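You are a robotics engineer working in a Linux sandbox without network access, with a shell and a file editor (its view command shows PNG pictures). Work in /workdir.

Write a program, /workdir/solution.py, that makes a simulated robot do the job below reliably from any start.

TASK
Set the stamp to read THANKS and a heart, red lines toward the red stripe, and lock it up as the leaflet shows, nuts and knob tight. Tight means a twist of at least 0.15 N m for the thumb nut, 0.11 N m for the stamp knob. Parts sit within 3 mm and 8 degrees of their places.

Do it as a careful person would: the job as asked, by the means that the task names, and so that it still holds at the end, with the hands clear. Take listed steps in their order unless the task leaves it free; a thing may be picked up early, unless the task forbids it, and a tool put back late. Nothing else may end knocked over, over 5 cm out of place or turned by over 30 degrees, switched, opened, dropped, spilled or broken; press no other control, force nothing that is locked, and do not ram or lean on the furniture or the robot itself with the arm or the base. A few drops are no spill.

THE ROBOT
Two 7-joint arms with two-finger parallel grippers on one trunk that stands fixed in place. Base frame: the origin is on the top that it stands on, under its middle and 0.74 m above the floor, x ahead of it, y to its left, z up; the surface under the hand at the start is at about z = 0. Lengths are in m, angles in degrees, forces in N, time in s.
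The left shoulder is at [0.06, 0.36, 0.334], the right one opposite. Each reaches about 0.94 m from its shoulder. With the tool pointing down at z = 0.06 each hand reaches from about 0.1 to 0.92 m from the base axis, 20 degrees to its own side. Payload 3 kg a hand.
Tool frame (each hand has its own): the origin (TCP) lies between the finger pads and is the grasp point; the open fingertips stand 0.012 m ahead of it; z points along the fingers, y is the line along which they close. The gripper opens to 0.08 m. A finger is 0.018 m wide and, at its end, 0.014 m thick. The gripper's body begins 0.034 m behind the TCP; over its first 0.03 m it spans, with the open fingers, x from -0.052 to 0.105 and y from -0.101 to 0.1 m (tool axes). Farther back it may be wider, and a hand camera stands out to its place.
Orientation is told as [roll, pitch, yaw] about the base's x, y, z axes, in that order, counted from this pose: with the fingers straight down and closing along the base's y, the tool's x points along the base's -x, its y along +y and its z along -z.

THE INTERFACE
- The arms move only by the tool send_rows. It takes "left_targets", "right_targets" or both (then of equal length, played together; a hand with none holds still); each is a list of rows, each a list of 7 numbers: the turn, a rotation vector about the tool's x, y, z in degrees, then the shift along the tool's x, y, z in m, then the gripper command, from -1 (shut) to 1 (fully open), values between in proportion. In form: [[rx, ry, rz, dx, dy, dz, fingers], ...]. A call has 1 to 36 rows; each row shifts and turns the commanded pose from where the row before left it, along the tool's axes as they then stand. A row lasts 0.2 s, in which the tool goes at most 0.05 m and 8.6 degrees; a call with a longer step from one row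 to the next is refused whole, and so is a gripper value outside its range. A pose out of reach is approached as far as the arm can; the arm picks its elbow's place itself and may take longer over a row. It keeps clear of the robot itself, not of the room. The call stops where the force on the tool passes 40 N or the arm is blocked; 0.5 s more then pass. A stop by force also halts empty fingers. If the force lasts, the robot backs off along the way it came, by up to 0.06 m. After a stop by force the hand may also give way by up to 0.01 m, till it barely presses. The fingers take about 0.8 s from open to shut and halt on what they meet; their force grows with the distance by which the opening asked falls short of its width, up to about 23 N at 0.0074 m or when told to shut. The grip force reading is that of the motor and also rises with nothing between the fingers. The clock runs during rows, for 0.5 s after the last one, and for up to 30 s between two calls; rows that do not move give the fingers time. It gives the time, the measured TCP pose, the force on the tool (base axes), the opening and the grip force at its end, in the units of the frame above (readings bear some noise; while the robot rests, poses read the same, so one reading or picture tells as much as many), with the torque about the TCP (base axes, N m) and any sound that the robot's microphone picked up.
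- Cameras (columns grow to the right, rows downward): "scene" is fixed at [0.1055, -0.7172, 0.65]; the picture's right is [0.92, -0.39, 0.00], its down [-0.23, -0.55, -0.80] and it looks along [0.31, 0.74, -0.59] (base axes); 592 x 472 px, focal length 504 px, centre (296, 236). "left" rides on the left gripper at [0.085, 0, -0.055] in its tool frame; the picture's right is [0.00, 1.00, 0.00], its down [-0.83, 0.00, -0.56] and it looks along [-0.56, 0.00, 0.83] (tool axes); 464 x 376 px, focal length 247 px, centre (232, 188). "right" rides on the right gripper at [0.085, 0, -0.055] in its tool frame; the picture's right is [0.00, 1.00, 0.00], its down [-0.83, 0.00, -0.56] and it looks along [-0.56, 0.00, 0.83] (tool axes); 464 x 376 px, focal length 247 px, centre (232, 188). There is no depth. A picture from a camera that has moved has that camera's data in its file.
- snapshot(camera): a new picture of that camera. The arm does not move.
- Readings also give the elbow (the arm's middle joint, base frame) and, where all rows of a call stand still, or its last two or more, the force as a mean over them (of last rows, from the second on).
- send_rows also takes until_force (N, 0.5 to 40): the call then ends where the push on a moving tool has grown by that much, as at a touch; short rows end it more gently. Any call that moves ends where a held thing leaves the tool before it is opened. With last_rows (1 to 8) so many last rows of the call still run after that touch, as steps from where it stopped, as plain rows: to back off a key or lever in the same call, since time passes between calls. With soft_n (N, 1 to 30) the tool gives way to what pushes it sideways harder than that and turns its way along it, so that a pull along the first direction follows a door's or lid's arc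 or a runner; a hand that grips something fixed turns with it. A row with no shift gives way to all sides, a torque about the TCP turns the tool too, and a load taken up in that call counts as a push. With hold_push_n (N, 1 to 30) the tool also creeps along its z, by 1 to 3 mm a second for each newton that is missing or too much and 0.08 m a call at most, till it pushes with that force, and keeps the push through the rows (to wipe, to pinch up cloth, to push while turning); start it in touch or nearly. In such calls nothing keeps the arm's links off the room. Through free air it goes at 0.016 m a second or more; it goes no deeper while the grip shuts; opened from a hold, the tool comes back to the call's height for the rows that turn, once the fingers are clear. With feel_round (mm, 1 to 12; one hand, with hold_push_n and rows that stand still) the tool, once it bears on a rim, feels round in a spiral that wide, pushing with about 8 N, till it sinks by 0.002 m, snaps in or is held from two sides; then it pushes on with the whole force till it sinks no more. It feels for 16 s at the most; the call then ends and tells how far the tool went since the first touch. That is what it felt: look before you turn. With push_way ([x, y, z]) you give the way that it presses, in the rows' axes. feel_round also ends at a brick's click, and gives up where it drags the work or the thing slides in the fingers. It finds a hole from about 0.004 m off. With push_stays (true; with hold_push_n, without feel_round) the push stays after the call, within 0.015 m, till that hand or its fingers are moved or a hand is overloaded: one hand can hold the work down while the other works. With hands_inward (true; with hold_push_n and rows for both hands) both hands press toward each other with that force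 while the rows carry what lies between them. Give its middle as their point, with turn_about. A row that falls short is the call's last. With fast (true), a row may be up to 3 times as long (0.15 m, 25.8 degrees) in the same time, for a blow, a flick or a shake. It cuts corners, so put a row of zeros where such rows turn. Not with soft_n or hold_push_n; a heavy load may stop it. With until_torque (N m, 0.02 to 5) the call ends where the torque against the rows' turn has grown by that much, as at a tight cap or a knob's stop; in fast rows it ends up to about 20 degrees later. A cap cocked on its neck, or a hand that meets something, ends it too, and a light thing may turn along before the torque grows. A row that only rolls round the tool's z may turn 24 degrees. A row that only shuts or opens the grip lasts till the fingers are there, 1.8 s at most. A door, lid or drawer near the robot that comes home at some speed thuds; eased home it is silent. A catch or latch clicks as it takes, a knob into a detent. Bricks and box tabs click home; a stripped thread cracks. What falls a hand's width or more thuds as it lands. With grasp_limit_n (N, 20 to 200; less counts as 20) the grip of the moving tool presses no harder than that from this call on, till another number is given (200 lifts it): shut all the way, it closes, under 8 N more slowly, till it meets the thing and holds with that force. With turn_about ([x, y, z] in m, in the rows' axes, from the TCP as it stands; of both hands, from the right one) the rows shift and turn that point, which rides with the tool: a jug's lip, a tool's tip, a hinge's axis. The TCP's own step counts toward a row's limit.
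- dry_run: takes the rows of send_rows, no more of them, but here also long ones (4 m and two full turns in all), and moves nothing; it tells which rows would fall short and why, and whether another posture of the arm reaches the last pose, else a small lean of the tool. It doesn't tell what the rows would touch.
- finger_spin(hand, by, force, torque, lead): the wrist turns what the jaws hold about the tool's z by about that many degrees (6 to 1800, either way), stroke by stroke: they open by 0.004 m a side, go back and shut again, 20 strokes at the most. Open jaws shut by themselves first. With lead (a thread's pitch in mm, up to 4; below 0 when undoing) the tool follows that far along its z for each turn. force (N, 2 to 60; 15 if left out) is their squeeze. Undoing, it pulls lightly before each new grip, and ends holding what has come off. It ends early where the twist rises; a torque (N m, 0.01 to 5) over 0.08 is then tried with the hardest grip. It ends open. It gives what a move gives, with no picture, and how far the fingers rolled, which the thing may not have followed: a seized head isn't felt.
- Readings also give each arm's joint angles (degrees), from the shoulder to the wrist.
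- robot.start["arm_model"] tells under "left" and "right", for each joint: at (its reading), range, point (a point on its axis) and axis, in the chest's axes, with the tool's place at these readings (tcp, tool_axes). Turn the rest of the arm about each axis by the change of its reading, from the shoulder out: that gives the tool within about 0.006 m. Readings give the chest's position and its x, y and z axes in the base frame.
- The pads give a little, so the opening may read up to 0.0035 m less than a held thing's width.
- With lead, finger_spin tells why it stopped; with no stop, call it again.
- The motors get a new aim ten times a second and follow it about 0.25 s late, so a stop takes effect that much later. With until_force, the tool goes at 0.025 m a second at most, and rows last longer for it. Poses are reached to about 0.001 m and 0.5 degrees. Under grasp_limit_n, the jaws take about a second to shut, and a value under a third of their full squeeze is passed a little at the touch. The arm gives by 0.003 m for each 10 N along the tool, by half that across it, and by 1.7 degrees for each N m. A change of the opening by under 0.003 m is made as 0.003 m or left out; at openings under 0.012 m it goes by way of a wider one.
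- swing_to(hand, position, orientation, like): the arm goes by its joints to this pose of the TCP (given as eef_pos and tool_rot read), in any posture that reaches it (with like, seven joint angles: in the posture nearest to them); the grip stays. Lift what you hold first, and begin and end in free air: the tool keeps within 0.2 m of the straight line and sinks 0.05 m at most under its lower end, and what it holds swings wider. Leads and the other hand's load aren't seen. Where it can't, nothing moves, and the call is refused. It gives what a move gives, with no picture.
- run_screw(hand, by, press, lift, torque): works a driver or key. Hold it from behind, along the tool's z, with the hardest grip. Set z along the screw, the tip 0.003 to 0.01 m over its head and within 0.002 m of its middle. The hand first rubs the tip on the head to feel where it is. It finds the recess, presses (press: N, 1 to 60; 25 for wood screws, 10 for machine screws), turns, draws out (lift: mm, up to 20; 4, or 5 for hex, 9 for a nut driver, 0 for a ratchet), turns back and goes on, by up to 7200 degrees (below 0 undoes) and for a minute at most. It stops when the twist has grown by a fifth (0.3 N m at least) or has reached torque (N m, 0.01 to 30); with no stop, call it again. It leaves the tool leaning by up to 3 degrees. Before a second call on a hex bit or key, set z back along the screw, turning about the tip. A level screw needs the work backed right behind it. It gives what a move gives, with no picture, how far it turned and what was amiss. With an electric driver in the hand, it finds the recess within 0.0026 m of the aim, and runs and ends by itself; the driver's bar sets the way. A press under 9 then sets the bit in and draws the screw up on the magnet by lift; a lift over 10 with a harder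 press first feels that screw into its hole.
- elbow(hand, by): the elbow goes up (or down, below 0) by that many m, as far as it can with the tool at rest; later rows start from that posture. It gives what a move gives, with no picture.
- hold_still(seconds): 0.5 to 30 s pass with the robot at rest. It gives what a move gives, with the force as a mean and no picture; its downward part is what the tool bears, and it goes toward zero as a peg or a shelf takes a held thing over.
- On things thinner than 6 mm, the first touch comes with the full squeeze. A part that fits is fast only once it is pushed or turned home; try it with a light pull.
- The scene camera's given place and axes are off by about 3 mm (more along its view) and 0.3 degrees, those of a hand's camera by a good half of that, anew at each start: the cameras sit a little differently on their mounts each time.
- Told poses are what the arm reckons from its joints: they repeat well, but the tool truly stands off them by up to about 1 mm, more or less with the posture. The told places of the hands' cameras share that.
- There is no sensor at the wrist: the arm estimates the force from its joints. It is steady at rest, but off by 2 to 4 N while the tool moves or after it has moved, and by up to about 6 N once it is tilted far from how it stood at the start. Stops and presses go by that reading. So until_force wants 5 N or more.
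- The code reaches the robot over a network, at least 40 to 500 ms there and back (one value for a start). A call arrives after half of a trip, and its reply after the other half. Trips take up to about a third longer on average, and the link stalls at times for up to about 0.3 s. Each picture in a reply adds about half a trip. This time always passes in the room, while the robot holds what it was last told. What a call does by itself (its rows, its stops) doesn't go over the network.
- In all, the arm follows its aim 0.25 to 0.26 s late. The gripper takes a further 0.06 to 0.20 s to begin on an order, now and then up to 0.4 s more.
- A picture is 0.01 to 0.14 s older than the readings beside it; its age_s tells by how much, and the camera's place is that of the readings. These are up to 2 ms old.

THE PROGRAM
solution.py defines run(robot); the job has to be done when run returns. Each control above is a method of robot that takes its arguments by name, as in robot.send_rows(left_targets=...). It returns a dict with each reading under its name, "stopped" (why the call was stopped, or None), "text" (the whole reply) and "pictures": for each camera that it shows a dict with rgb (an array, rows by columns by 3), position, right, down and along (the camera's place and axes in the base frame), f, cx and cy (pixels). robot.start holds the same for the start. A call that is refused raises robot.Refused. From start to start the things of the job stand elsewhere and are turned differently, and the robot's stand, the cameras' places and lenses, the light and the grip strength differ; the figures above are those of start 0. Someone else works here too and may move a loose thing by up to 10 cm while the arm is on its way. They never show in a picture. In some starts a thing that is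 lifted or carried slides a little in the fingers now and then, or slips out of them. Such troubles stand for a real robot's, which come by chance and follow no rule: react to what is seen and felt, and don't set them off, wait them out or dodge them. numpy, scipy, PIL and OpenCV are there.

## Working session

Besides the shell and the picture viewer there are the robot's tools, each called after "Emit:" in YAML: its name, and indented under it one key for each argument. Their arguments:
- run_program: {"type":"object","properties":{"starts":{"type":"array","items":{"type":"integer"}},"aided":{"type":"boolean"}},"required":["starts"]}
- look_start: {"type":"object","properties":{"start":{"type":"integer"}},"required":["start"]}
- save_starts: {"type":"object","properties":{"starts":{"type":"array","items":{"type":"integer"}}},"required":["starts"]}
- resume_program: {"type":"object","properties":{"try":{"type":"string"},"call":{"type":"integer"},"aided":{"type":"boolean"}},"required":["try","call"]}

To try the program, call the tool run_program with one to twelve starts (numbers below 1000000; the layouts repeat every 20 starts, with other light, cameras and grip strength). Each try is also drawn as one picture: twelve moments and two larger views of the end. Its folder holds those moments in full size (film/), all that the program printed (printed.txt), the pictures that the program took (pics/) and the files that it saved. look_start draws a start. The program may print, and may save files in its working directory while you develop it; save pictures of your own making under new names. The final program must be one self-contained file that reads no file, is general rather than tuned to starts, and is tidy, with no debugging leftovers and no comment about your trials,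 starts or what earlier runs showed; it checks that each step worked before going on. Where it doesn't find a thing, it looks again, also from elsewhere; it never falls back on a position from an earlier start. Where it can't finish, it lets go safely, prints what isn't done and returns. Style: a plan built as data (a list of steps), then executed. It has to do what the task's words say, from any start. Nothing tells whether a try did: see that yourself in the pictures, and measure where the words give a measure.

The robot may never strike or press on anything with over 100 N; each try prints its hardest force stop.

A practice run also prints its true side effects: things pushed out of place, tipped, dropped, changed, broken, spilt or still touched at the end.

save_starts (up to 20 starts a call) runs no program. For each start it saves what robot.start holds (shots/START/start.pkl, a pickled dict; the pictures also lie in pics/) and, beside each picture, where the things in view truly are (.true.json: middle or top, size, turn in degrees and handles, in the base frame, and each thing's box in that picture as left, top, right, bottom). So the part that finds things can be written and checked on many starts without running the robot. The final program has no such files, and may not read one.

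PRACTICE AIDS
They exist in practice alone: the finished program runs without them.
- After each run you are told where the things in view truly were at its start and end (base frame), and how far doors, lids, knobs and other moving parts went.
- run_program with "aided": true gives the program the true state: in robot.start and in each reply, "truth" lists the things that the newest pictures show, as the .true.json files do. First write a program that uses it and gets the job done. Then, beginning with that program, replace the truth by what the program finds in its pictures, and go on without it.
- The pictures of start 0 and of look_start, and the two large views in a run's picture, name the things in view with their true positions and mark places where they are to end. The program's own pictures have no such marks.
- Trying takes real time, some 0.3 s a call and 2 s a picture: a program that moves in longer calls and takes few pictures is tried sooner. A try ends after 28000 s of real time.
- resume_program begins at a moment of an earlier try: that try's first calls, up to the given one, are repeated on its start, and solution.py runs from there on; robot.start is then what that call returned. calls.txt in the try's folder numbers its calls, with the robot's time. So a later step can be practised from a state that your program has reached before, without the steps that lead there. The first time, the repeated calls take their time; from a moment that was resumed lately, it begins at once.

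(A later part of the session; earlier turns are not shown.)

View /workdir/v0.png

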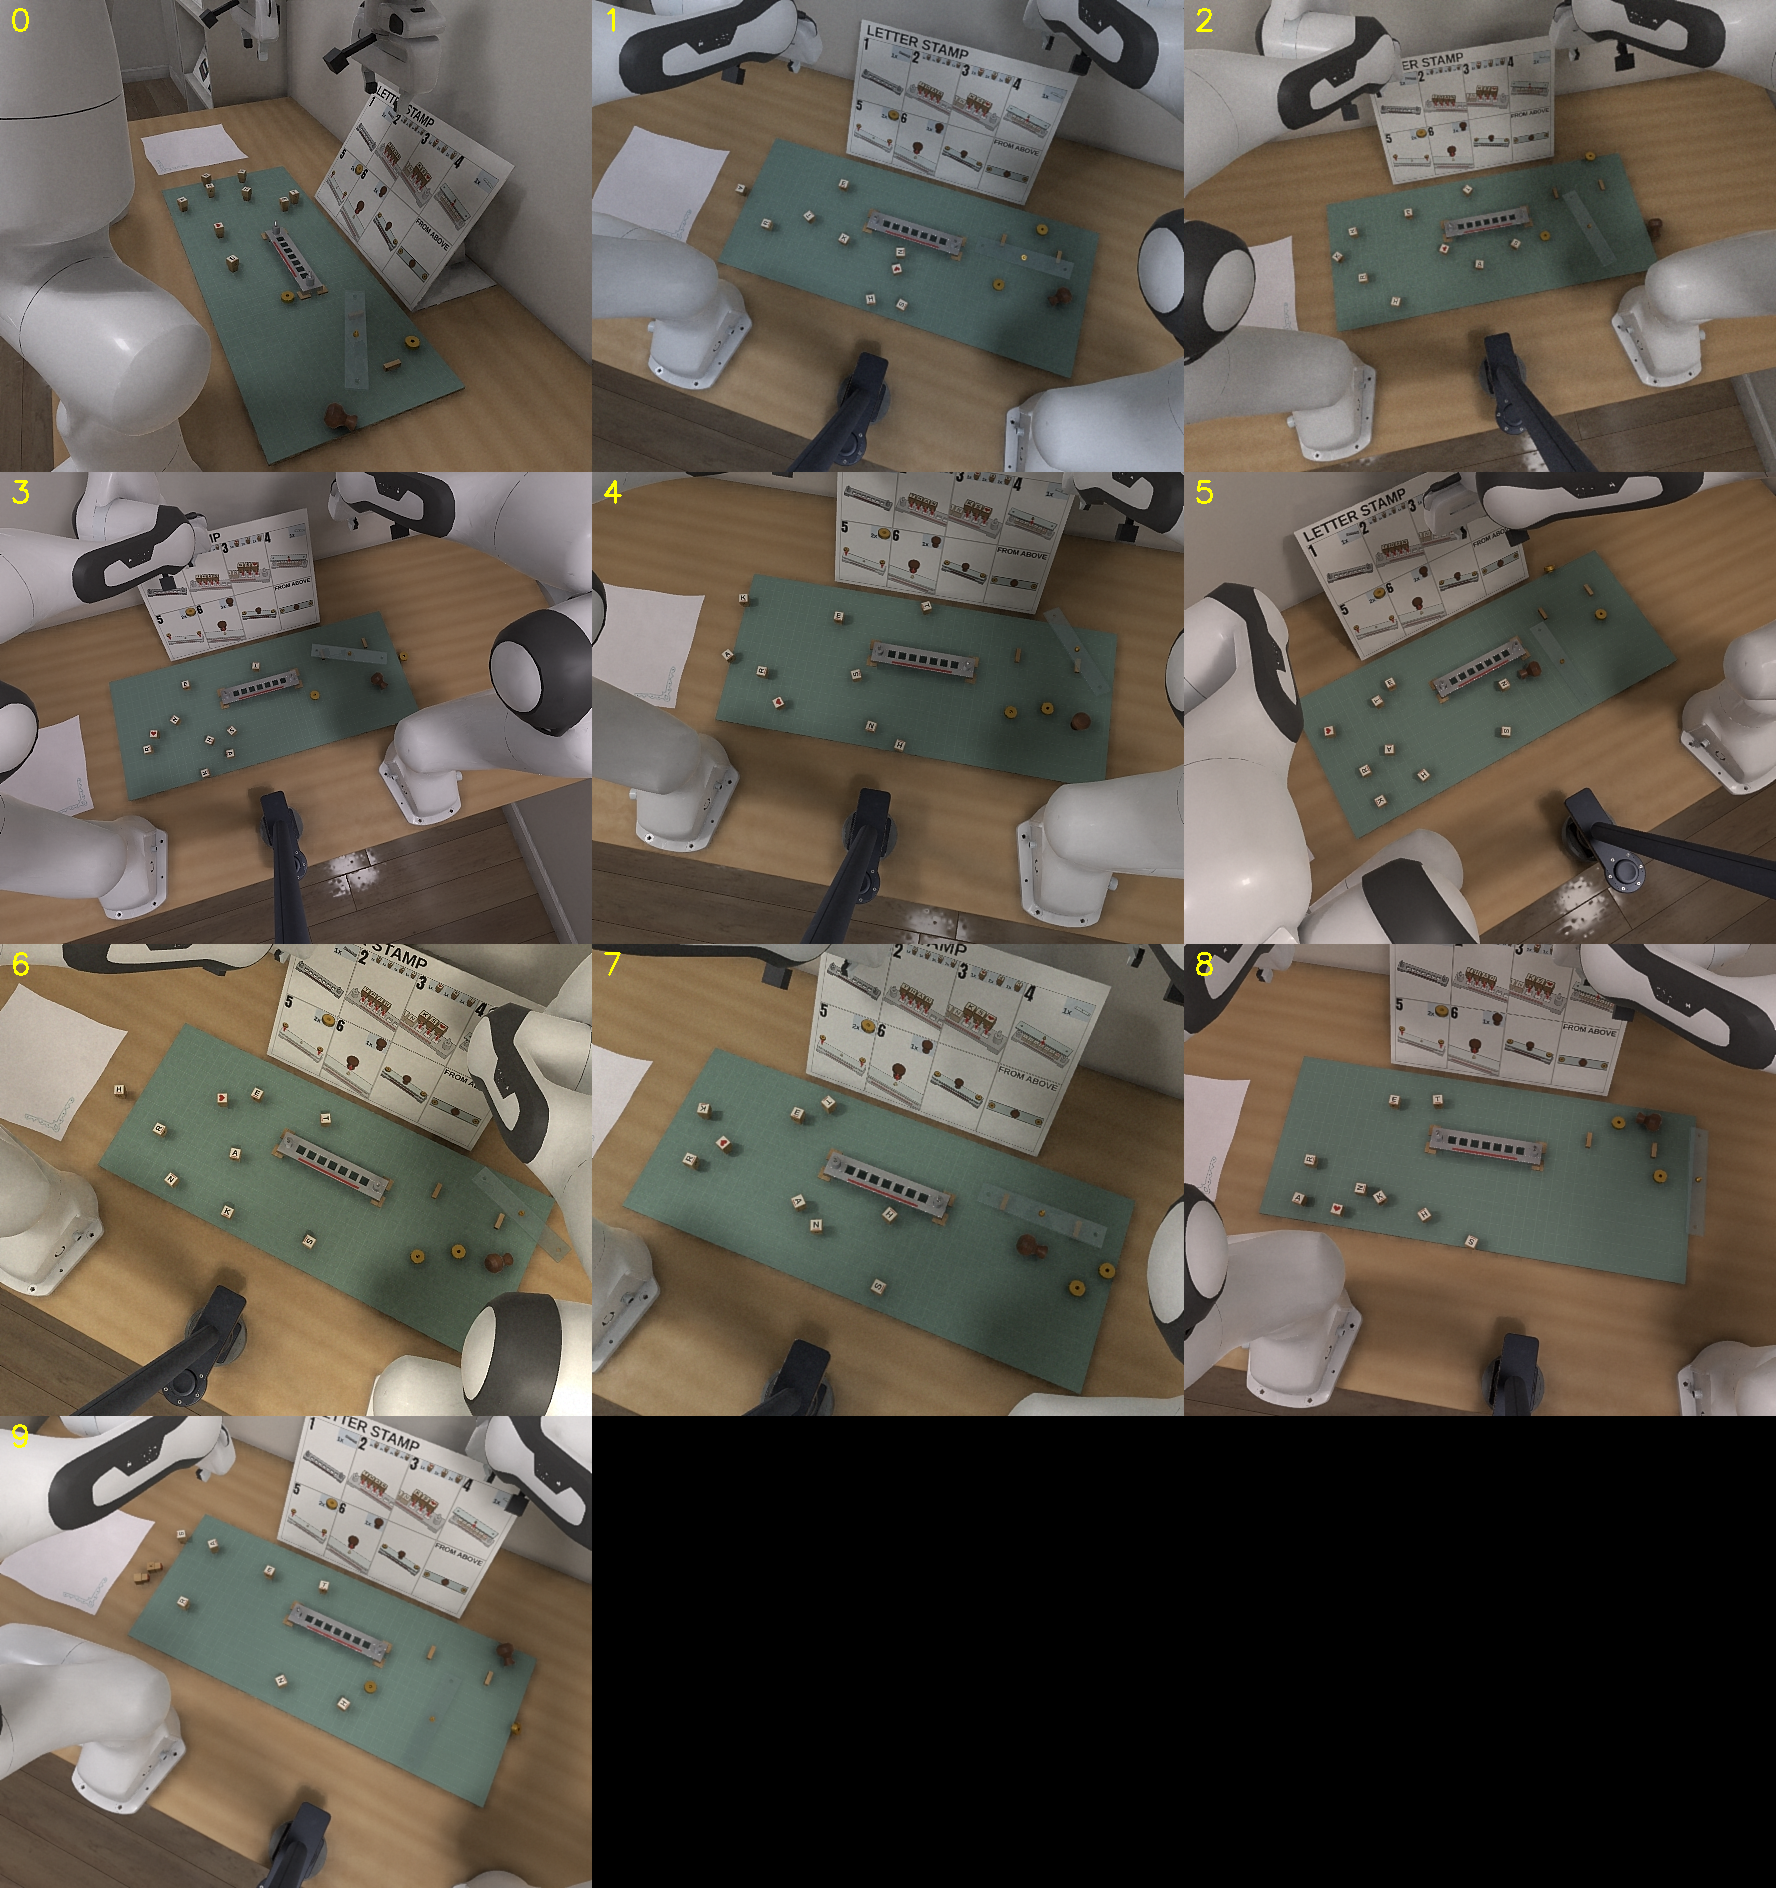

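View /workdir/v1.png

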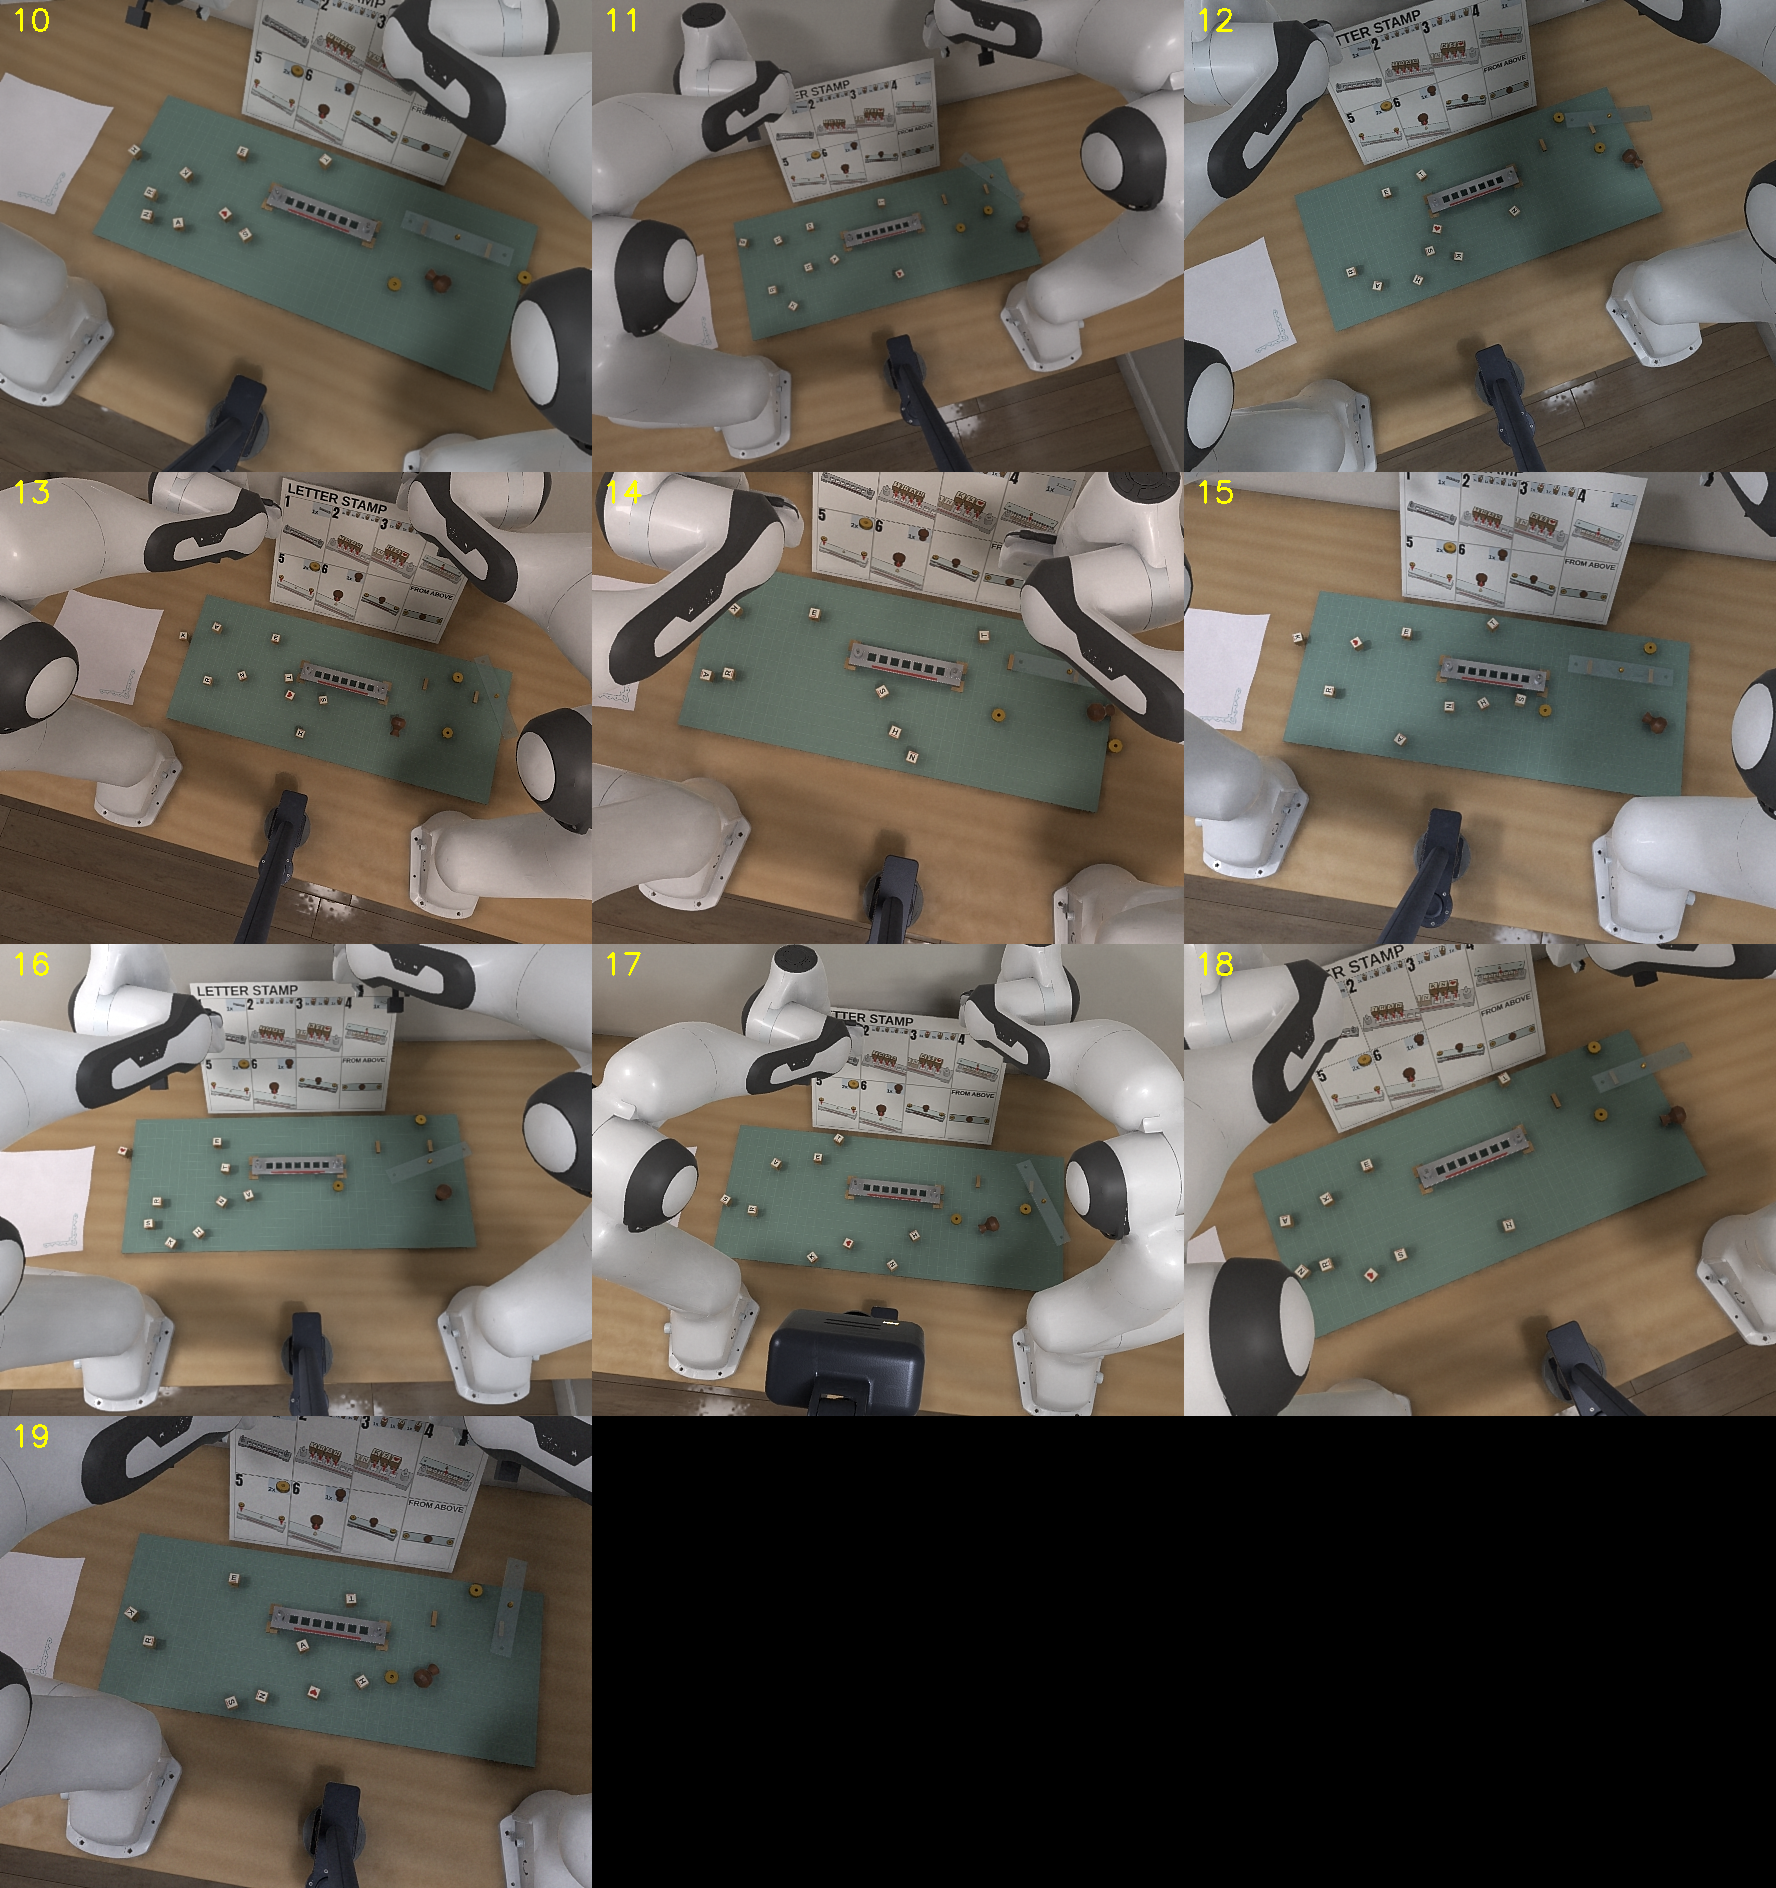

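```bash
mkdir -p /workdir/dev && cd /workdir && cat > dev/base0.py <<'E'
import numpy as np, time, pickle
from scipy.spatial.transform import Rotation as Rot
R0=np.diag([-1.,1.,-1.])
def rpy2R(r): return Rot.from_euler('xyz',r,degrees=True).as_matrix()@R0
class B:
    def __init__(s,robot):
        s.r=robot; s.last=robot.start; s.g={'left':1.,'right':1.}
    def pose(s,h): return np.array(s.last[h+'_eef_pos']),rpy2R(s.last[h+'_tool_rot'])
    def go(s,h,p,rpy=None,g=None,step=0.045,R=None,**kw):
        p0,Ra=s.pose(h); Rb=R if R is not None else (Ra if rpy is None else rpy2R(rpy)); p=np.array(p,float)
        if g is not None: s.g[h]=g
        rv=Rot.from_matrix(Ra.T@Rb).as_rotvec()
        n=int(max(1,np.ceil(np.linalg.norm(p-p0)/step),np.ceil(np.degrees(np.linalg.norm(rv))/8)))
        rows=[];Rc=Ra
        for i in range(n):
            rows.append([*np.degrees(rv/n),*(Rc.T@(p-p0)/n),s.g[h]]); Rc=Rc@Rot.from_rotvec(rv/n).as_matrix()
        rows=[[float(x) for x in r] for r in rows]
        t=time.time()
        s.last=s.r.send_rows(**{h+'_targets':rows},**kw)
        print('go',h,np.round(p,4),n,'->',s.last[h+'_eef_pos'],s.last[h+'_tool_rot'],s.last[h+'_contact_force'],s.last[h+'_width'],s.last['stopped'],list(s.last['pictures']),s.last['clock'],round(time.time()-t,1))
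        return s.last
E
cat dev/base0.py > solution.py; cat >> solution.py <<'E'
def run(robot):
    b=B(robot)
    print([a for a in dir(robot) if not a.startswith('_')])
    print(robot.start.keys())
    r=b.go('right',[0.45,-0.15,0.33])
    print(r['text']); print(r.keys())
    r=robot.snapshot(camera='right'); print(r['text']); print(r.keys())
    b.go('right',[0.40,-0.01,0.2])
    b.go('right',[0.40,0.01,0.10])
    b.go('right',[0.40,0.01,0.07])
    b.go('right',[0.40,-0.07,0.07])
    b.go('right',[0.43,-0.22,0.08])
    b.go('right',[0.35,-0.35,0.08])
    b.go('right',[0.35,-0.35,0.05],[0,-20,0])
    b.go('right',[0.35,-0.35,0.15],[0,0,0])
    b.go('left',[0.40,0.25,0.2],[0,0,0])
    b.go('left',[0.40,0.27,0.06],[0,0,0])
    b.go('left',[0.33,0.15,0.06],[0,0,0])
    r=robot.dry_run(left_targets=[[0,0,90,0,0,0,1]]); print(r)
    r=robot.hold_still(seconds=0.5); print(r['text'])
E
```

```text
(no output)
```

Emit:
run_program:
  starts: [0]
  aided: true

```text
start 0: the program ran to its end; ended at 20 s after 15 calls; force stops 0; side effects: none; picture: runs/002_start0/film.png
truly, at the start (base frame, m): letter k block middle [0.409, 0.352, 0.021], turned -124.0 degrees; heart block middle [0.293, 0.149, 0.021], turned 91.0 degrees; letter a block middle [0.244, 0.28, 0.021], turned -72.0 degrees; letter s block middle [0.287, 0.031, 0.021], turned 21.0 degrees; letter t block middle [0.491, 0.211, 0.021], turned 7.0 degrees; letter n block middle [0.322, 0.367, 0.021], turned -148.0 degrees; letter h block middle [0.393, 0.267, 0.021], turned 133.0 degrees; locking plate middle [0.422, -0.222, 0.021], turned -117.0 degrees; thumb nut middle [0.353, -0.09, 0.013], turned 102.0 degrees; thumb nut middle [0.501, -0.27, 0.013], turned 41.0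 degrees; stamp knob middle [0.327, -0.352, 0.021], turned -38.0 degrees; stamp leaflet middle [0.643, 0.01, 0.133], turned -90.0 degrees; letter r block middle [0.318, 0.315, 0.021], turned 0.0 degrees; letter e block middle [0.458, 0.191, 0.021], turned -90.0 degrees; stamp frame middle [0.403, 0.01, 0.029], turned -90.0 degrees; stamp parts board middle [0.373, 0.01, 0.008], turned -90.0 degrees
truly, at the end (base frame, m): letter k block middle [0.409, 0.352, 0.021], turned -124.0 degrees; heart block middle [0.293, 0.149, 0.021], turned 91.0 degrees; letter a block middle [0.244, 0.28, 0.021], turned -72.0 degrees; letter s block middle [0.287, 0.031, 0.021], turned 21.0 degrees; letter t block middle [0.491, 0.211, 0.021], turned 7.0 degrees; letter n block middle [0.322, 0.367, 0.021], turned -148.0 degrees; letter h block middle [0.393, 0.267, 0.021], turned 133.0 degrees; locking plate middle [0.422, -0.222, 0.021], turned -117.0 degrees; thumb nut middle [0.353, -0.09, 0.013], turned 102.0 degrees; thumb nut middle [0.501, -0.27, 0.013], turned 41.0 degrees; stamp knob middle [0.327, -0.352, 0.021], turned -38.0 degrees; letter e block middle [0.458, 0.191, 0.021], turned -90.0 degrees; stamp parts board middle [0.373, 0.01, 0.008], turned -90.0 degrees; stamp frame middle [0.403, 0.01, 0.029], turned -90.0 degrees; letter r block middle [0.318, 0.315, 0.021], turned 0.0 degrees; stamp leaflet middle [0.643, 0.01, 0.133], turned -90.0 degrees
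t block', 'centre': [0.491, 0.211, 0.021], 'size': [0.018, 0.018, 0.03], 'yaw': 7.0, 'tilt': 0, 'foot_top_z': [0.006, 0.036]}, {'name': 'letter n block', 'centre': [0.322, 0.367, 0.021], 'size': [0.018, 0.018, 0.03], 'yaw': -148.0, 'tilt': 0, 'foot_top_z': [0.006, 0.036]}, {'name': 'letter h block', 'centre': [0.393, 0.267, 0.021], 'size': [0.018, 0.018, 0.03], 'yaw': 133.0, 'tilt': 0, 'foot_top_z': [0.006, 0.036]}, {'name': 'locking plate', 'centre': [0.422, -0.222, 0.021], 'size': [0.204, 0.036, 0.016], 'yaw': -117.0, 'tilt': 4, 'foot_top_z': [0.006, 0.036]}, {'name': 'thumb nut', 'centre': [0.353, -0.09, 0.013], 'size': [0.024, 0.024, 0.013], 'yaw': 102.0, 'tilt': 0, 'foot_top_z': [0.006, 0.019]}, {'name': 'thumb nut', 'centre': [0.501, -0.27, 0.013], 'size': [0.024, 0.024, 0.013], 'yaw': 41.0, 'tilt': 0, 'foot_top_z': [0.006, 0.019]}, {'name': 'stamp knob', 'centre': [0.327, -0.352, 0.021], 'size': [0.034, 0.034, 0.044], 'yaw': -38.0, 'tilt': 76, 'foot_top_z': [-0.001, 0.043]}, {'name': 'letter e block', 'centre': [0.458, 0.191, 0.021], 'size': [0.018, 0.018, 0.03], 'yaw': -90.0, 'tilt': 0, 'foot_top_z': [0.006, 0.036]}, {'name': 'stamp parts board', 'centre': [0.373, 0.01, 0.008], 'size': [0.76, 0.32, 0.016], 'yaw': -90.0, 'tilt': 0, 'foot_top_z': [0.0, 0.016]}, {'name': 'stamp frame', 'centre': [0.403, 0.01, 0.029], 'size': [0.204, 0.04, 0.045], 'yaw': -90.0, 'tilt': 0, 'foot_top_z': [0.006, 0.051]}, {'name': 'letter r block', 'centre': [0.318, 0.315, 0.021], 'size': [0.018, 0.018, 0.03], 'yaw': 0.0, 'tilt': 0, 'foot_top_z': [0.006, 0.036]}, {'name': 'stamp leaflet', 'centre': [0.643, 0.01, 0.133], 'size': [0.42, 0.193, 0.265], 'yaw': -90.0, 'tilt': 0, 'foot_top_z': [0.0, 0.265]}], 'pictures': {}}
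clock: 20.3
left_eef_pos: [0.3298, 0.1506, 0.0606]
left_tool_rot: [-0.1, -0.1, -0.3]
left_contact_force: [0.8, 0.2, 0.3]
left_mean force: [0.74, 0.21, 0.42]
left_torque: [0.04, 0.18, 0.05]
left_width: 0.0801
left_grasp_force: 0.1
left_joint angles: [25.7, 7.3, 9.6, 165.3, -8.8, 7.5, 43.7]
left_elbow: [0.1629, 0.2948, 0.637]
right_eef_pos: [0.3502, -0.35, 0.1504]
right_tool_rot: [0.1, 0.2, -0.2]
right_contact_force: [-0.4, -0.4, -0.6]
right_mean force: [-0.51, -0.38, -0.69]
right_torque: [-0.16, -0.01, -0.18]
right_width: 0.0801
right_grasp_force: 0.1
right_joint angles: [132.4, 41.7, -114.3, 171.0, 57.4, 46.2, -36.0]
right_elbow: [-0.0089, -0.1731, 0.593]
chest position: [-0.0001, 0.0, 0.3338]
chest axes: [[1.0, 0.0, 0.0], [0.0, 1.0, 0.0], [0.0, 0.0, 1.0]]
```

```bash
cd /workdir/runs/002_start0; ls . pics film; cat calls.txt | cut -c1-200; cut -c1-600 printed.txt | head -75
```

```text
.:
calls.txt
film
film.png
pics
printed.txt
solution.py

film:
00_0s.png
01_0s.png
02_5s.png
03_5s.png
04_5s.png
05_12s.png
06_12s.png
07_18s.png
08_18s.png
09_18s.png
10_20s.png
11_20s.png

pics:
000_left.json
000_left.png
000_right.json
000_right.png
000_scene.json
000_scene.png
002_right.json
002_right.png
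1 1.4 s send_rows
2 1.6 s snapshot
3 3.3 s send_rows
4 4.6 s send_rows
5 5.4 s send_rows
6 6.5 s send_rows
7 8.0 s send_rows
8 11.9 s send_rows
9 13.2 s send_rows
10 14.6 s send_rows
11 16.1 s send_rows
12 17.5 s send_rows
13 19.0 s send_rows
14 19.1 s dry_run
15 20.3 s hold_still
['Refused', 'start']
dict_keys(['stopped', 'text', 'clock', 'left_eef_pos', 'left_tool_rot', 'left_contact_force', 'left_torque', 'left_width', 'left_grasp_force', 'left_joint angles', 'left_elbow', 'right_eef_pos', 'right_tool_rot', 'right_contact_force', 'right_torque', 'right_width', 'right_grasp_force', 'right_joint angles', 'right_elbow', 'chest position', 'chest axes', 'truth', 'pictures', 'arm_model'])
go right [ 0.45 -0.15  0.33] 4 -> [0.4497, -0.1501, 0.33] [0.2, -0.1, 0.0] [0.5, 0.8, -0.5] 0.0801 None [] 1.4 1.6
clock: 1.4
left_eef_pos: [0.4489, 0.322, 0.3385]
left_tool_rot: [0.0, -0.1, 0.1]
left_contact_force: [0.0, -1.0, 0.6]
left_torque: [0.06, 0.04, -0.01]
left_width: 0.0801
left_grasp_force: 0.1
left_joint angles: [4.5, -28.0, 1.0, 145.9, 0.5, 62.1, 5.2]
left_elbow: [-0.0159, 0.365, 0.6519]
right_eef_pos: [0.4497, -0.1501, 0.33]
right_tool_rot: [0.2, -0.1, 0.0]
right_contact_force: [0.5, 0.8, -0.5]
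right_torque: [-0.16, 0.04, -0.02]
right_width: 0.0801
right_grasp_force: 0.0
right_joint angles: [25.9, -18.0, 2.2, 138.4, 0.9, 59.4, 27.6]
right_elbow: [0.0412, -0.366, 0.6601]
right joints allow a turn about the tool's z of: [100.0, -280.0]
chest position: [-0.0001, 0.0, 0.3338]
chest axes: [[1.0, 0.0, 0.0], [0.0, 1.0, 0.0], [0.0, 0.0, 1.0]]
dict_keys(['stopped', 'text', 'clock', 'left_eef_pos', 'left_tool_rot', 'left_contact_force', 'left_torque', 'left_width', 'left_grasp_force', 'left_joint angles', 'left_elbow', 'right_eef_pos', 'right_tool_rot', 'right_contact_force', 'right_torque', 'right_width', 'right_grasp_force', 'right_joint angles', 'right_elbow', "right joints allow a turn about the tool's z of", 'chest position', 'chest axes', 'truth', 'pictures'])
taken
dict_keys(['stopped', 'text', 'taken', 'truth', 'pictures'])
go right [ 0.4  -0.01  0.2 ] 5 -> [0.3995, -0.0102, 0.1994] [-0.2, 0.1, 0.0] [-0.5, -1.4, -0.6] 0.0801 None [] 3.3 1.6
go right [0.4  0.01 0.1 ] 3 -> [0.4004, 0.0101, 0.1003] [-0.1, 0.1, 0.0] [-0.5, -1.0, 0.2] 0.0801 None [] 4.6 1.4
go right [0.4  0.01 0.07] 1 -> [0.3997, 0.0101, 0.0694] [-0.1, 0.1, 0.0] [-1.0, -0.6, 0.0] 0.0801 None [] 5.4 0.9
go right [ 0.4  -0.07  0.07] 2 -> [0.4005, -0.0706, 0.0704] [0.2, 0.0, 0.0] [-1.5, 0.5, -1.1] 0.0801 None [] 6.5 1.3
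go right [ 0.43 -0.22  0.08] 4 -> [0.4298, -0.2202, 0.0802] [0.2, 0.0, 0.1] [-0.9, -0.2, -0.6] 0.0801 None [] 8.0 1.6
go right [ 0.35 -0.35  0.08] 4 -> [0.3493, -0.3488, 0.0812] [0.2, -0.1, 0.0] [1.9, 0.5, -0.1] 0.0801 None [] 11.9 4.4
go right [ 0.35 -0.35  0.05] 3 -> [0.3506, -0.3508, 0.0492] [-0.4, -20.0, 0.4] [0.0, -0.5, 0.6] 0.0801 None [] 13.2 1.2
go right [ 0.35 -0.35  0.15] 3 -> [0.3502, -0.35, 0.1507] [0.0, 0.2, -0.3] [-0.1, -0.1, -1.3] 0.0801 None [] 14.6 1.5
go left [0.4  0.25 0.2 ] 4 -> [0.4004, 0.2501, 0.2] [0.1, -0.1, 0.1] [-0.1, -0.6, 1.2] 0.0801 None [] 16.1 1.4
go left [0.4  0.27 0.06] 4 -> [0.3992, 0.2695, 0.0598] [0.0, 0.0, 0.1] [0.3, 0.0, 1.0] 0.0801 None [] 17.5 1.6
go left [0.33 0.15 0.06] 4 -> [0.3296, 0.1503, 0.061] [0.0, -0.1, -0.2] [1.3, 0.4, 0.0] 0.0801 None [] 19.0 1.8
{'stopped': None, 'text': 'every row is in reach', 'every row is in reach': '', 'truth': [{'name': 'letter k block', 'centre': [0.409, 0.352, 0.021], 'size': [0.018, 0.018, 0.03], 'yaw': -124.0, 'tilt': 0, 'foot_top_z': [0.006, 0.036]}, {'name': 'heart block', 'centre': [0.293, 0.149, 0.021], 'size': [0.018, 0.018, 0.03], 'yaw': 91.0, 'tilt': 0, 'foot_top_z': [0.006, 0.036]}, {'name': 'letter a block', 'centre': [0.244, 0.28, 0.021], 'size': [0.018, 0.018, 0.03], 'yaw': -72.0, 'tilt': 0, 'foot_top_z': [0.006, 0.036]}, {'name': 'letter s block', 'centre': [0.287, 0.031, 0.021], 'size': [0.018, 
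clock: 20.3
left_eef_pos: [0.3298, 0.1506, 0.0606]
left_tool_rot: [-0.1, -0.1, -0.3]
left_contact_force: [0.8, 0.2, 0.3]
left_mean force: [0.74, 0.21, 0.42]
left_torque: [0.04, 0.18, 0.05]
left_width: 0.0801
left_grasp_force: 0.1
left_joint angles: [25.7, 7.3, 9.6, 165.3, -8.8, 7.5, 43.7]
left_elbow: [0.1629, 0.2948, 0.637]
right_eef_pos: [0.3502, -0.35, 0.1504]
right_tool_rot: [0.1, 0.2, -0.2]
right_contact_force: [-0.4, -0.4, -0.6]
right_mean force: [-0.51, -0.38, -0.69]
right_torque: [-0.16, -0.01, -0.18]
right_width: 0.0801
right_grasp_force: 0.1
right_joint angles: [132.4, 41.7, -114.3, 171.0, 57.4, 46.2, -36.0]
right_elbow: [-0.0089, -0.1731, 0.593]
chest position: [-0.0001, 0.0, 0.3338]
chest axes: [[1.0, 0.0, 0.0], [0.0, 1.0, 0.0], [0.0, 0.0, 1.0]]
```

```bash
cd /workdir; cat dev/base0.py > solution.py; cat >> solution.py <<'E'
def run(robot):
    b=B(robot)
    def S(h): 
        r=robot.snapshot(camera=h); p=r['pictures'][h]; print('snap',{k:v for k,v in p.items() if k!='rgb'})
    b.go('right',[0.45,-0.15,0.33])
    b.go('right',[0.42,0.01,0.10]);S('right')
    b.go('right',[0.405,0.01,0.06]);S('right')
    b.go('right',[0.405,-0.07,0.07]);S('right')
    b.go('right',[0.38,-0.07,0.06],[0,-30,0]);S('right')
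    b.go('right',[0.43,-0.22,0.08],[0,0,0]);S('right')
    b.go('right',[0.50,-0.27,0.04]);S('right')
    b.go('right',[0.49,-0.27,0.04],[0,-35,0]);S('right')
    b.go('right',[0.36,-0.35,0.09],[0,0,0]);S('right')
    b.go('right',[0.33,-0.35,0.06],[0,0,0]);S('right')
    b.go('right',[0.35,-0.35,0.15],[0,0,0])
    b.go('left',[0.44,0.25,0.15],[0,0,0]);S('left')
    b.go('left',[0.40,0.27,0.06],[0,0,0]);S('left')
    b.go('left',[0.393,0.267,0.06],[0,0,43]);
    b.go('left',[0.393,0.267,0.035],[0,0,43]);S('left')
    b.go('left',[0.393,0.267,0.035],[0,0,43],g=-1);
    b.go('left',[0.393,0.267,0.035],[0,0,43],g=-1);S('left')
    b.go('left',[0.393,0.267,0.1],[0,0,43],g=-1);S('left')
    b.go('right',[0.45,-0.05,0.15],[0,0,0]);
    b.go('right',[0.42,-0.05,0.15],[0,-40,0]);S('right')
    b.go('right',[0.42,0.08,0.15],[0,-40,0]);S('right')
    
E
```

```text
(no output)
```

Emit:
run_program:
  starts: [0]

```text
start 0: the program ran to its end; ended at 41 s after 37 calls; force stops 0; side effects: ls h is still touched; picture: runs/003_start0/film.png
truly, at the start (base frame, m): letter k block middle [0.409, 0.352, 0.021], turned -124.0 degrees; heart block middle [0.293, 0.149, 0.021], turned 91.0 degrees; letter a block middle [0.244, 0.28, 0.021], turned -72.0 degrees; letter s block middle [0.287, 0.031, 0.021], turned 21.0 degrees; letter t block middle [0.491, 0.211, 0.021], turned 7.0 degrees; letter n block middle [0.322, 0.367, 0.021], turned -148.0 degrees; letter h block middle [0.393, 0.267, 0.021], turned 133.0 degrees; locking plate middle [0.422, -0.222, 0.021], turned -117.0 degrees; thumb nut middle [0.353, -0.09, 0.013], turned 102.0 degrees; thumb nut middle [0.501, -0.27, 0.013], turned 41.0 degrees; stamp knob middle [0.327, -0.352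, 0.021], turned -38.0 degrees; stamp leaflet middle [0.643, 0.01, 0.133], turned -90.0 degrees; letter r block middle [0.318, 0.315, 0.021], turned 0.0 degrees; letter e block middle [0.458, 0.191, 0.021], turned -90.0 degrees; stamp frame middle [0.403, 0.01, 0.029], turned -90.0 degrees; stamp parts board middle [0.373, 0.01, 0.008], turned -90.0 degrees
truly, at the end (base frame, m): letter k block middle [0.409, 0.352, 0.021], turned -124.0 degrees; heart block middle [0.293, 0.149, 0.021], turned 91.0 degrees; letter a block middle [0.244, 0.28, 0.021], turned -72.0 degrees; letter s block middle [0.287, 0.031, 0.021], turned 21.0 degrees; letter t block middle [0.491, 0.211, 0.021], turned 7.0 degrees; letter n block middle [0.322, 0.367, 0.021], turned -148.0 degrees; letter h block middle [0.392, 0.268, 0.086], turned 132.0 degrees; locking plate middle [0.422, -0.222, 0.021], turned -117.0 degrees; thumb nut middle [0.353, -0.09, 0.013], turned 102.0 degrees; thumb nut middle [0.501, -0.27, 0.013], turned 41.0 degrees; stamp knob middle [0.327, -0.352, 0.021], turned -38.0 degrees; letter r block middle [0.318, 0.315, 0.021], turned 0.0 degrees; letter e block middle [0.458, 0.191, 0.021], turned -90.0 degrees; stamp frame middle [0.403, 0.01, 0.029], turned -90.0 degrees; stamp parts board middle [0.373, 0.01, 0.008], turned -90.0 degrees; stamp leaflet middle [0.643, 0.01, 0.133], turned -90.0 degrees
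 [0.4  0.27 0.06] 3 -> [0.3988, 0.2698, 0.0594] [0.0, -0.1, 0.0] [1.1, -1.3, 1.3] 0.0801 None [] 25.7 0.9
snap {'position': array([0.3134, 0.2703, 0.1144]), 'right': array([-3.e-04,  1.e+00, -2.e-04]), 'down': array([8.259e-01, 3.000e-04, 5.639e-01]), 'along': array([ 0.5639,  0.    , -0.8259]), 'f': 247.2, 'cx': 232.0, 'cy': 188.0, 'age_s': 0.051}
go left [0.393 0.267 0.06 ] 6 -> [0.3937, 0.2672, 0.0607] [0.1, 0.1, 43.1] [-0.4, 1.2, -0.2] 0.0801 None [] 27.8 1.8
go left [0.393 0.267 0.035] 1 -> [0.3932, 0.2669, 0.0349] [0.1, 0.1, 42.9] [0.3, 1.2, 0.0] 0.0801 None [] 28.7 1.0
snap {'position': array([0.3306, 0.2094, 0.0899]), 'right': array([-0.6803,  0.7329,  0.0017]), 'down': array([0.6077, 0.5628, 0.5604]), 'along': array([ 0.4098,  0.3823, -0.8282]), 'f': 247.2, 'cx': 232.0, 'cy': 188.0, 'age_s': 0.022}
go left [0.393 0.267 0.035] 1 -> [0.3927, 0.2666, 0.0345] [-0.3, 0.0, 42.8] [0.1, 0.1, -0.5] 0.0175 None [] 30.3 1.7
go left [0.393 0.267 0.035] 1 -> [0.3936, 0.2676, 0.0356] [0.2, 0.2, 43.4] [-1.4, -1.1, -0.2] 0.0175 None [] 31.2 1.2
snap {'position': array([0.3313, 0.2097, 0.0907]), 'right': array([-0.6862,  0.7275,  0.003 ]), 'down': array([0.6038, 0.5673, 0.56  ]), 'along': array([ 0.4057,  0.3861, -0.8285]), 'f': 247.2, 'cx': 232.0, 'cy': 188.0, 'age_s': 0.043}
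go left [0.393 0.267 0.1  ] 2 -> [0.3921, 0.2668, 0.0993] [0.0, 0.0, 42.7] [-0.5, -0.2, -1.1] 0.0175 None [] 32.4 1.8
snap {'position': array([0.3291, 0.2095, 0.1546]), 'right': array([-6.777e-01,  7.353e-01, -5.000e-04]), 'down': array([0.6072, 0.5601, 0.5636]), 'along': array([ 0.4147,  0.3816, -0.8261]), 'f': 247.2, 'cx': 232.0, 'cy': 188.0, 'age_s': 0.044}
go right [ 0.45 -0.05  0.15] 8 -> [0.4491, -0.051, 0.1483] [-0.2, 0.5, 0.2] [-1.2, -0.9, -0.8] 0.0801 None [] 35.7 4.9
go right [ 0.42 -0.05  0.15] 6 -> [0.4192, -0.0499, 0.1501] [0.0, -40.3, -0.1] [1.5, 0.3, 0.2] 0.0801 None [] 38.4 4.0
snap {'position': array([ 0.318 , -0.0499,  0.1364]), 'right': array([0.0019, 1.    , 0.0021]), 'down': array([ 0.267 , -0.0026,  0.9637]), 'along': array([ 0.9637, -0.0013, -0.267 ]), 'f': 247.2, 'cx': 232.0, 'cy': 188.0, 'age_s': 0.045}
go right [0.42 0.08 0.15] 3 -> [0.4207, 0.0799, 0.1503] [-0.2, -39.8, 0.0] [1.3, -1.9, 0.4] 0.0801 None [] 40.2 2.3
snap {'position': array([0.319 , 0.0794, 0.1375]), 'right': array([2.e-04, 1.e+00, 2.e-04]), 'down': array([ 2.761e-01, -3.000e-04,  9.611e-01]), 'along': array([ 9.611e-01, -1.000e-04, -2.761e-01]), 'f': 247.2, 'cx': 232.0, 'cy': 188.0, 'age_s': 0.034}
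```

```bash
cd /workdir; cat > dev/mont.py <<'E'
import sys,cv2,numpy as np,os
# usage: mont.py out cols scale [crop x0,y0,x1,y1|-] files...
out,cols,sc,crop=sys.argv[1],int(sys.argv[2]),float(sys.argv[3]),sys.argv[4]
ims=[]
for f in sys.argv[5:]:
    im=cv2.imread(f)
    if crop!='-':
        x0,y0,x1,y1=map(int,crop.split(','));im=im[y0:y1,x0:x1]
    g=float(os.environ.get('G',1))
    im=np.clip(im.astype(float)*g,0,255).astype(np.uint8)
    im=cv2.resize(im,None,fx=sc,fy=sc,interpolation=cv2.INTER_CUBIC if sc>=1 else cv2.INTER_AREA)
    cv2.putText(im,os.path.basename(f)[:-4],(4,14),0,0.45,(0,255,255),1)
    ims.append(im)
H=max(i.shape[0] for i in ims);W=max(i.shape[1] for i in ims)
ims=[cv2.copyMakeBorder(i,0,H-i.shape[0],0,W-i.shape[1],0) for i in ims]
while len(ims)%cols: ims.append(np.zeros_like(ims[0]))
cv2.imwrite(out,np.vstack([np.hstack(ims[i:i+cols]) for i in range(0,len(ims),cols)]))
E
ls runs/003_start0/pics/*.png; cd runs/003_start0/pics; G=1.4 python3 /workdir/dev/mont.py /workdir/v.png 2 1.6 - 003_right.png 005_right.png 009_right.png 011_right.png;  G=1.4 python3 /workdir/dev/mont.py /workdir/v2.png 2 2.2 72,40,392,300 013_right.png 015_right.png 017_right.png 019_right.png
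```

```text
runs/003_start0/pics/000_left.png
runs/003_start0/pics/000_right.png
runs/003_start0/pics/000_scene.png
runs/003_start0/pics/003_right.png
runs/003_start0/pics/006_right.png
runs/003_start0/pics/008_right.png
runs/003_start0/pics/010_right.png
runs/003_start0/pics/013_right.png
runs/003_start0/pics/015_right.png
runs/003_start0/pics/018_right.png
runs/003_start0/pics/020_right.png
runs/003_start0/pics/022_right.png
runs/003_start0/pics/026_left.png
runs/003_start0/pics/028_left.png
runs/003_start0/pics/031_left.png
runs/003_start0/pics/035_left.png
runs/003_start0/pics/037_left.png
runs/003_start0/pics/041_right.png
runs/003_start0/pics/043_right.png[ WARN:0@0.034] global loadsave.cpp:275 findDecoder imread_('005_right.png'): can't open/read file: check file path/integrity
Traceback (most recent call last):
  File "/workdir/dev/mont.py", line 10, in <module>
    im=np.clip(im.astype(float)*g,0,255).astype(np.uint8)
               ^^^^^^^^^
AttributeError: 'NoneType' object has no attribute 'astype'
[ WARN:0@0.023] global loadsave.cpp:275 findDecoder imread_('017_right.png'): can't open/read file: check file path/integrity
Traceback (most recent call last):
  File "/workdir/dev/mont.py", line 8, in <module>
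    x0,y0,x1,y1=map(int,crop.split(','));im=im[y0:y1,x0:x1]
                                            ~~^^^^^^^^^^^^^
TypeError: 'NoneType' object is not subscriptable
```

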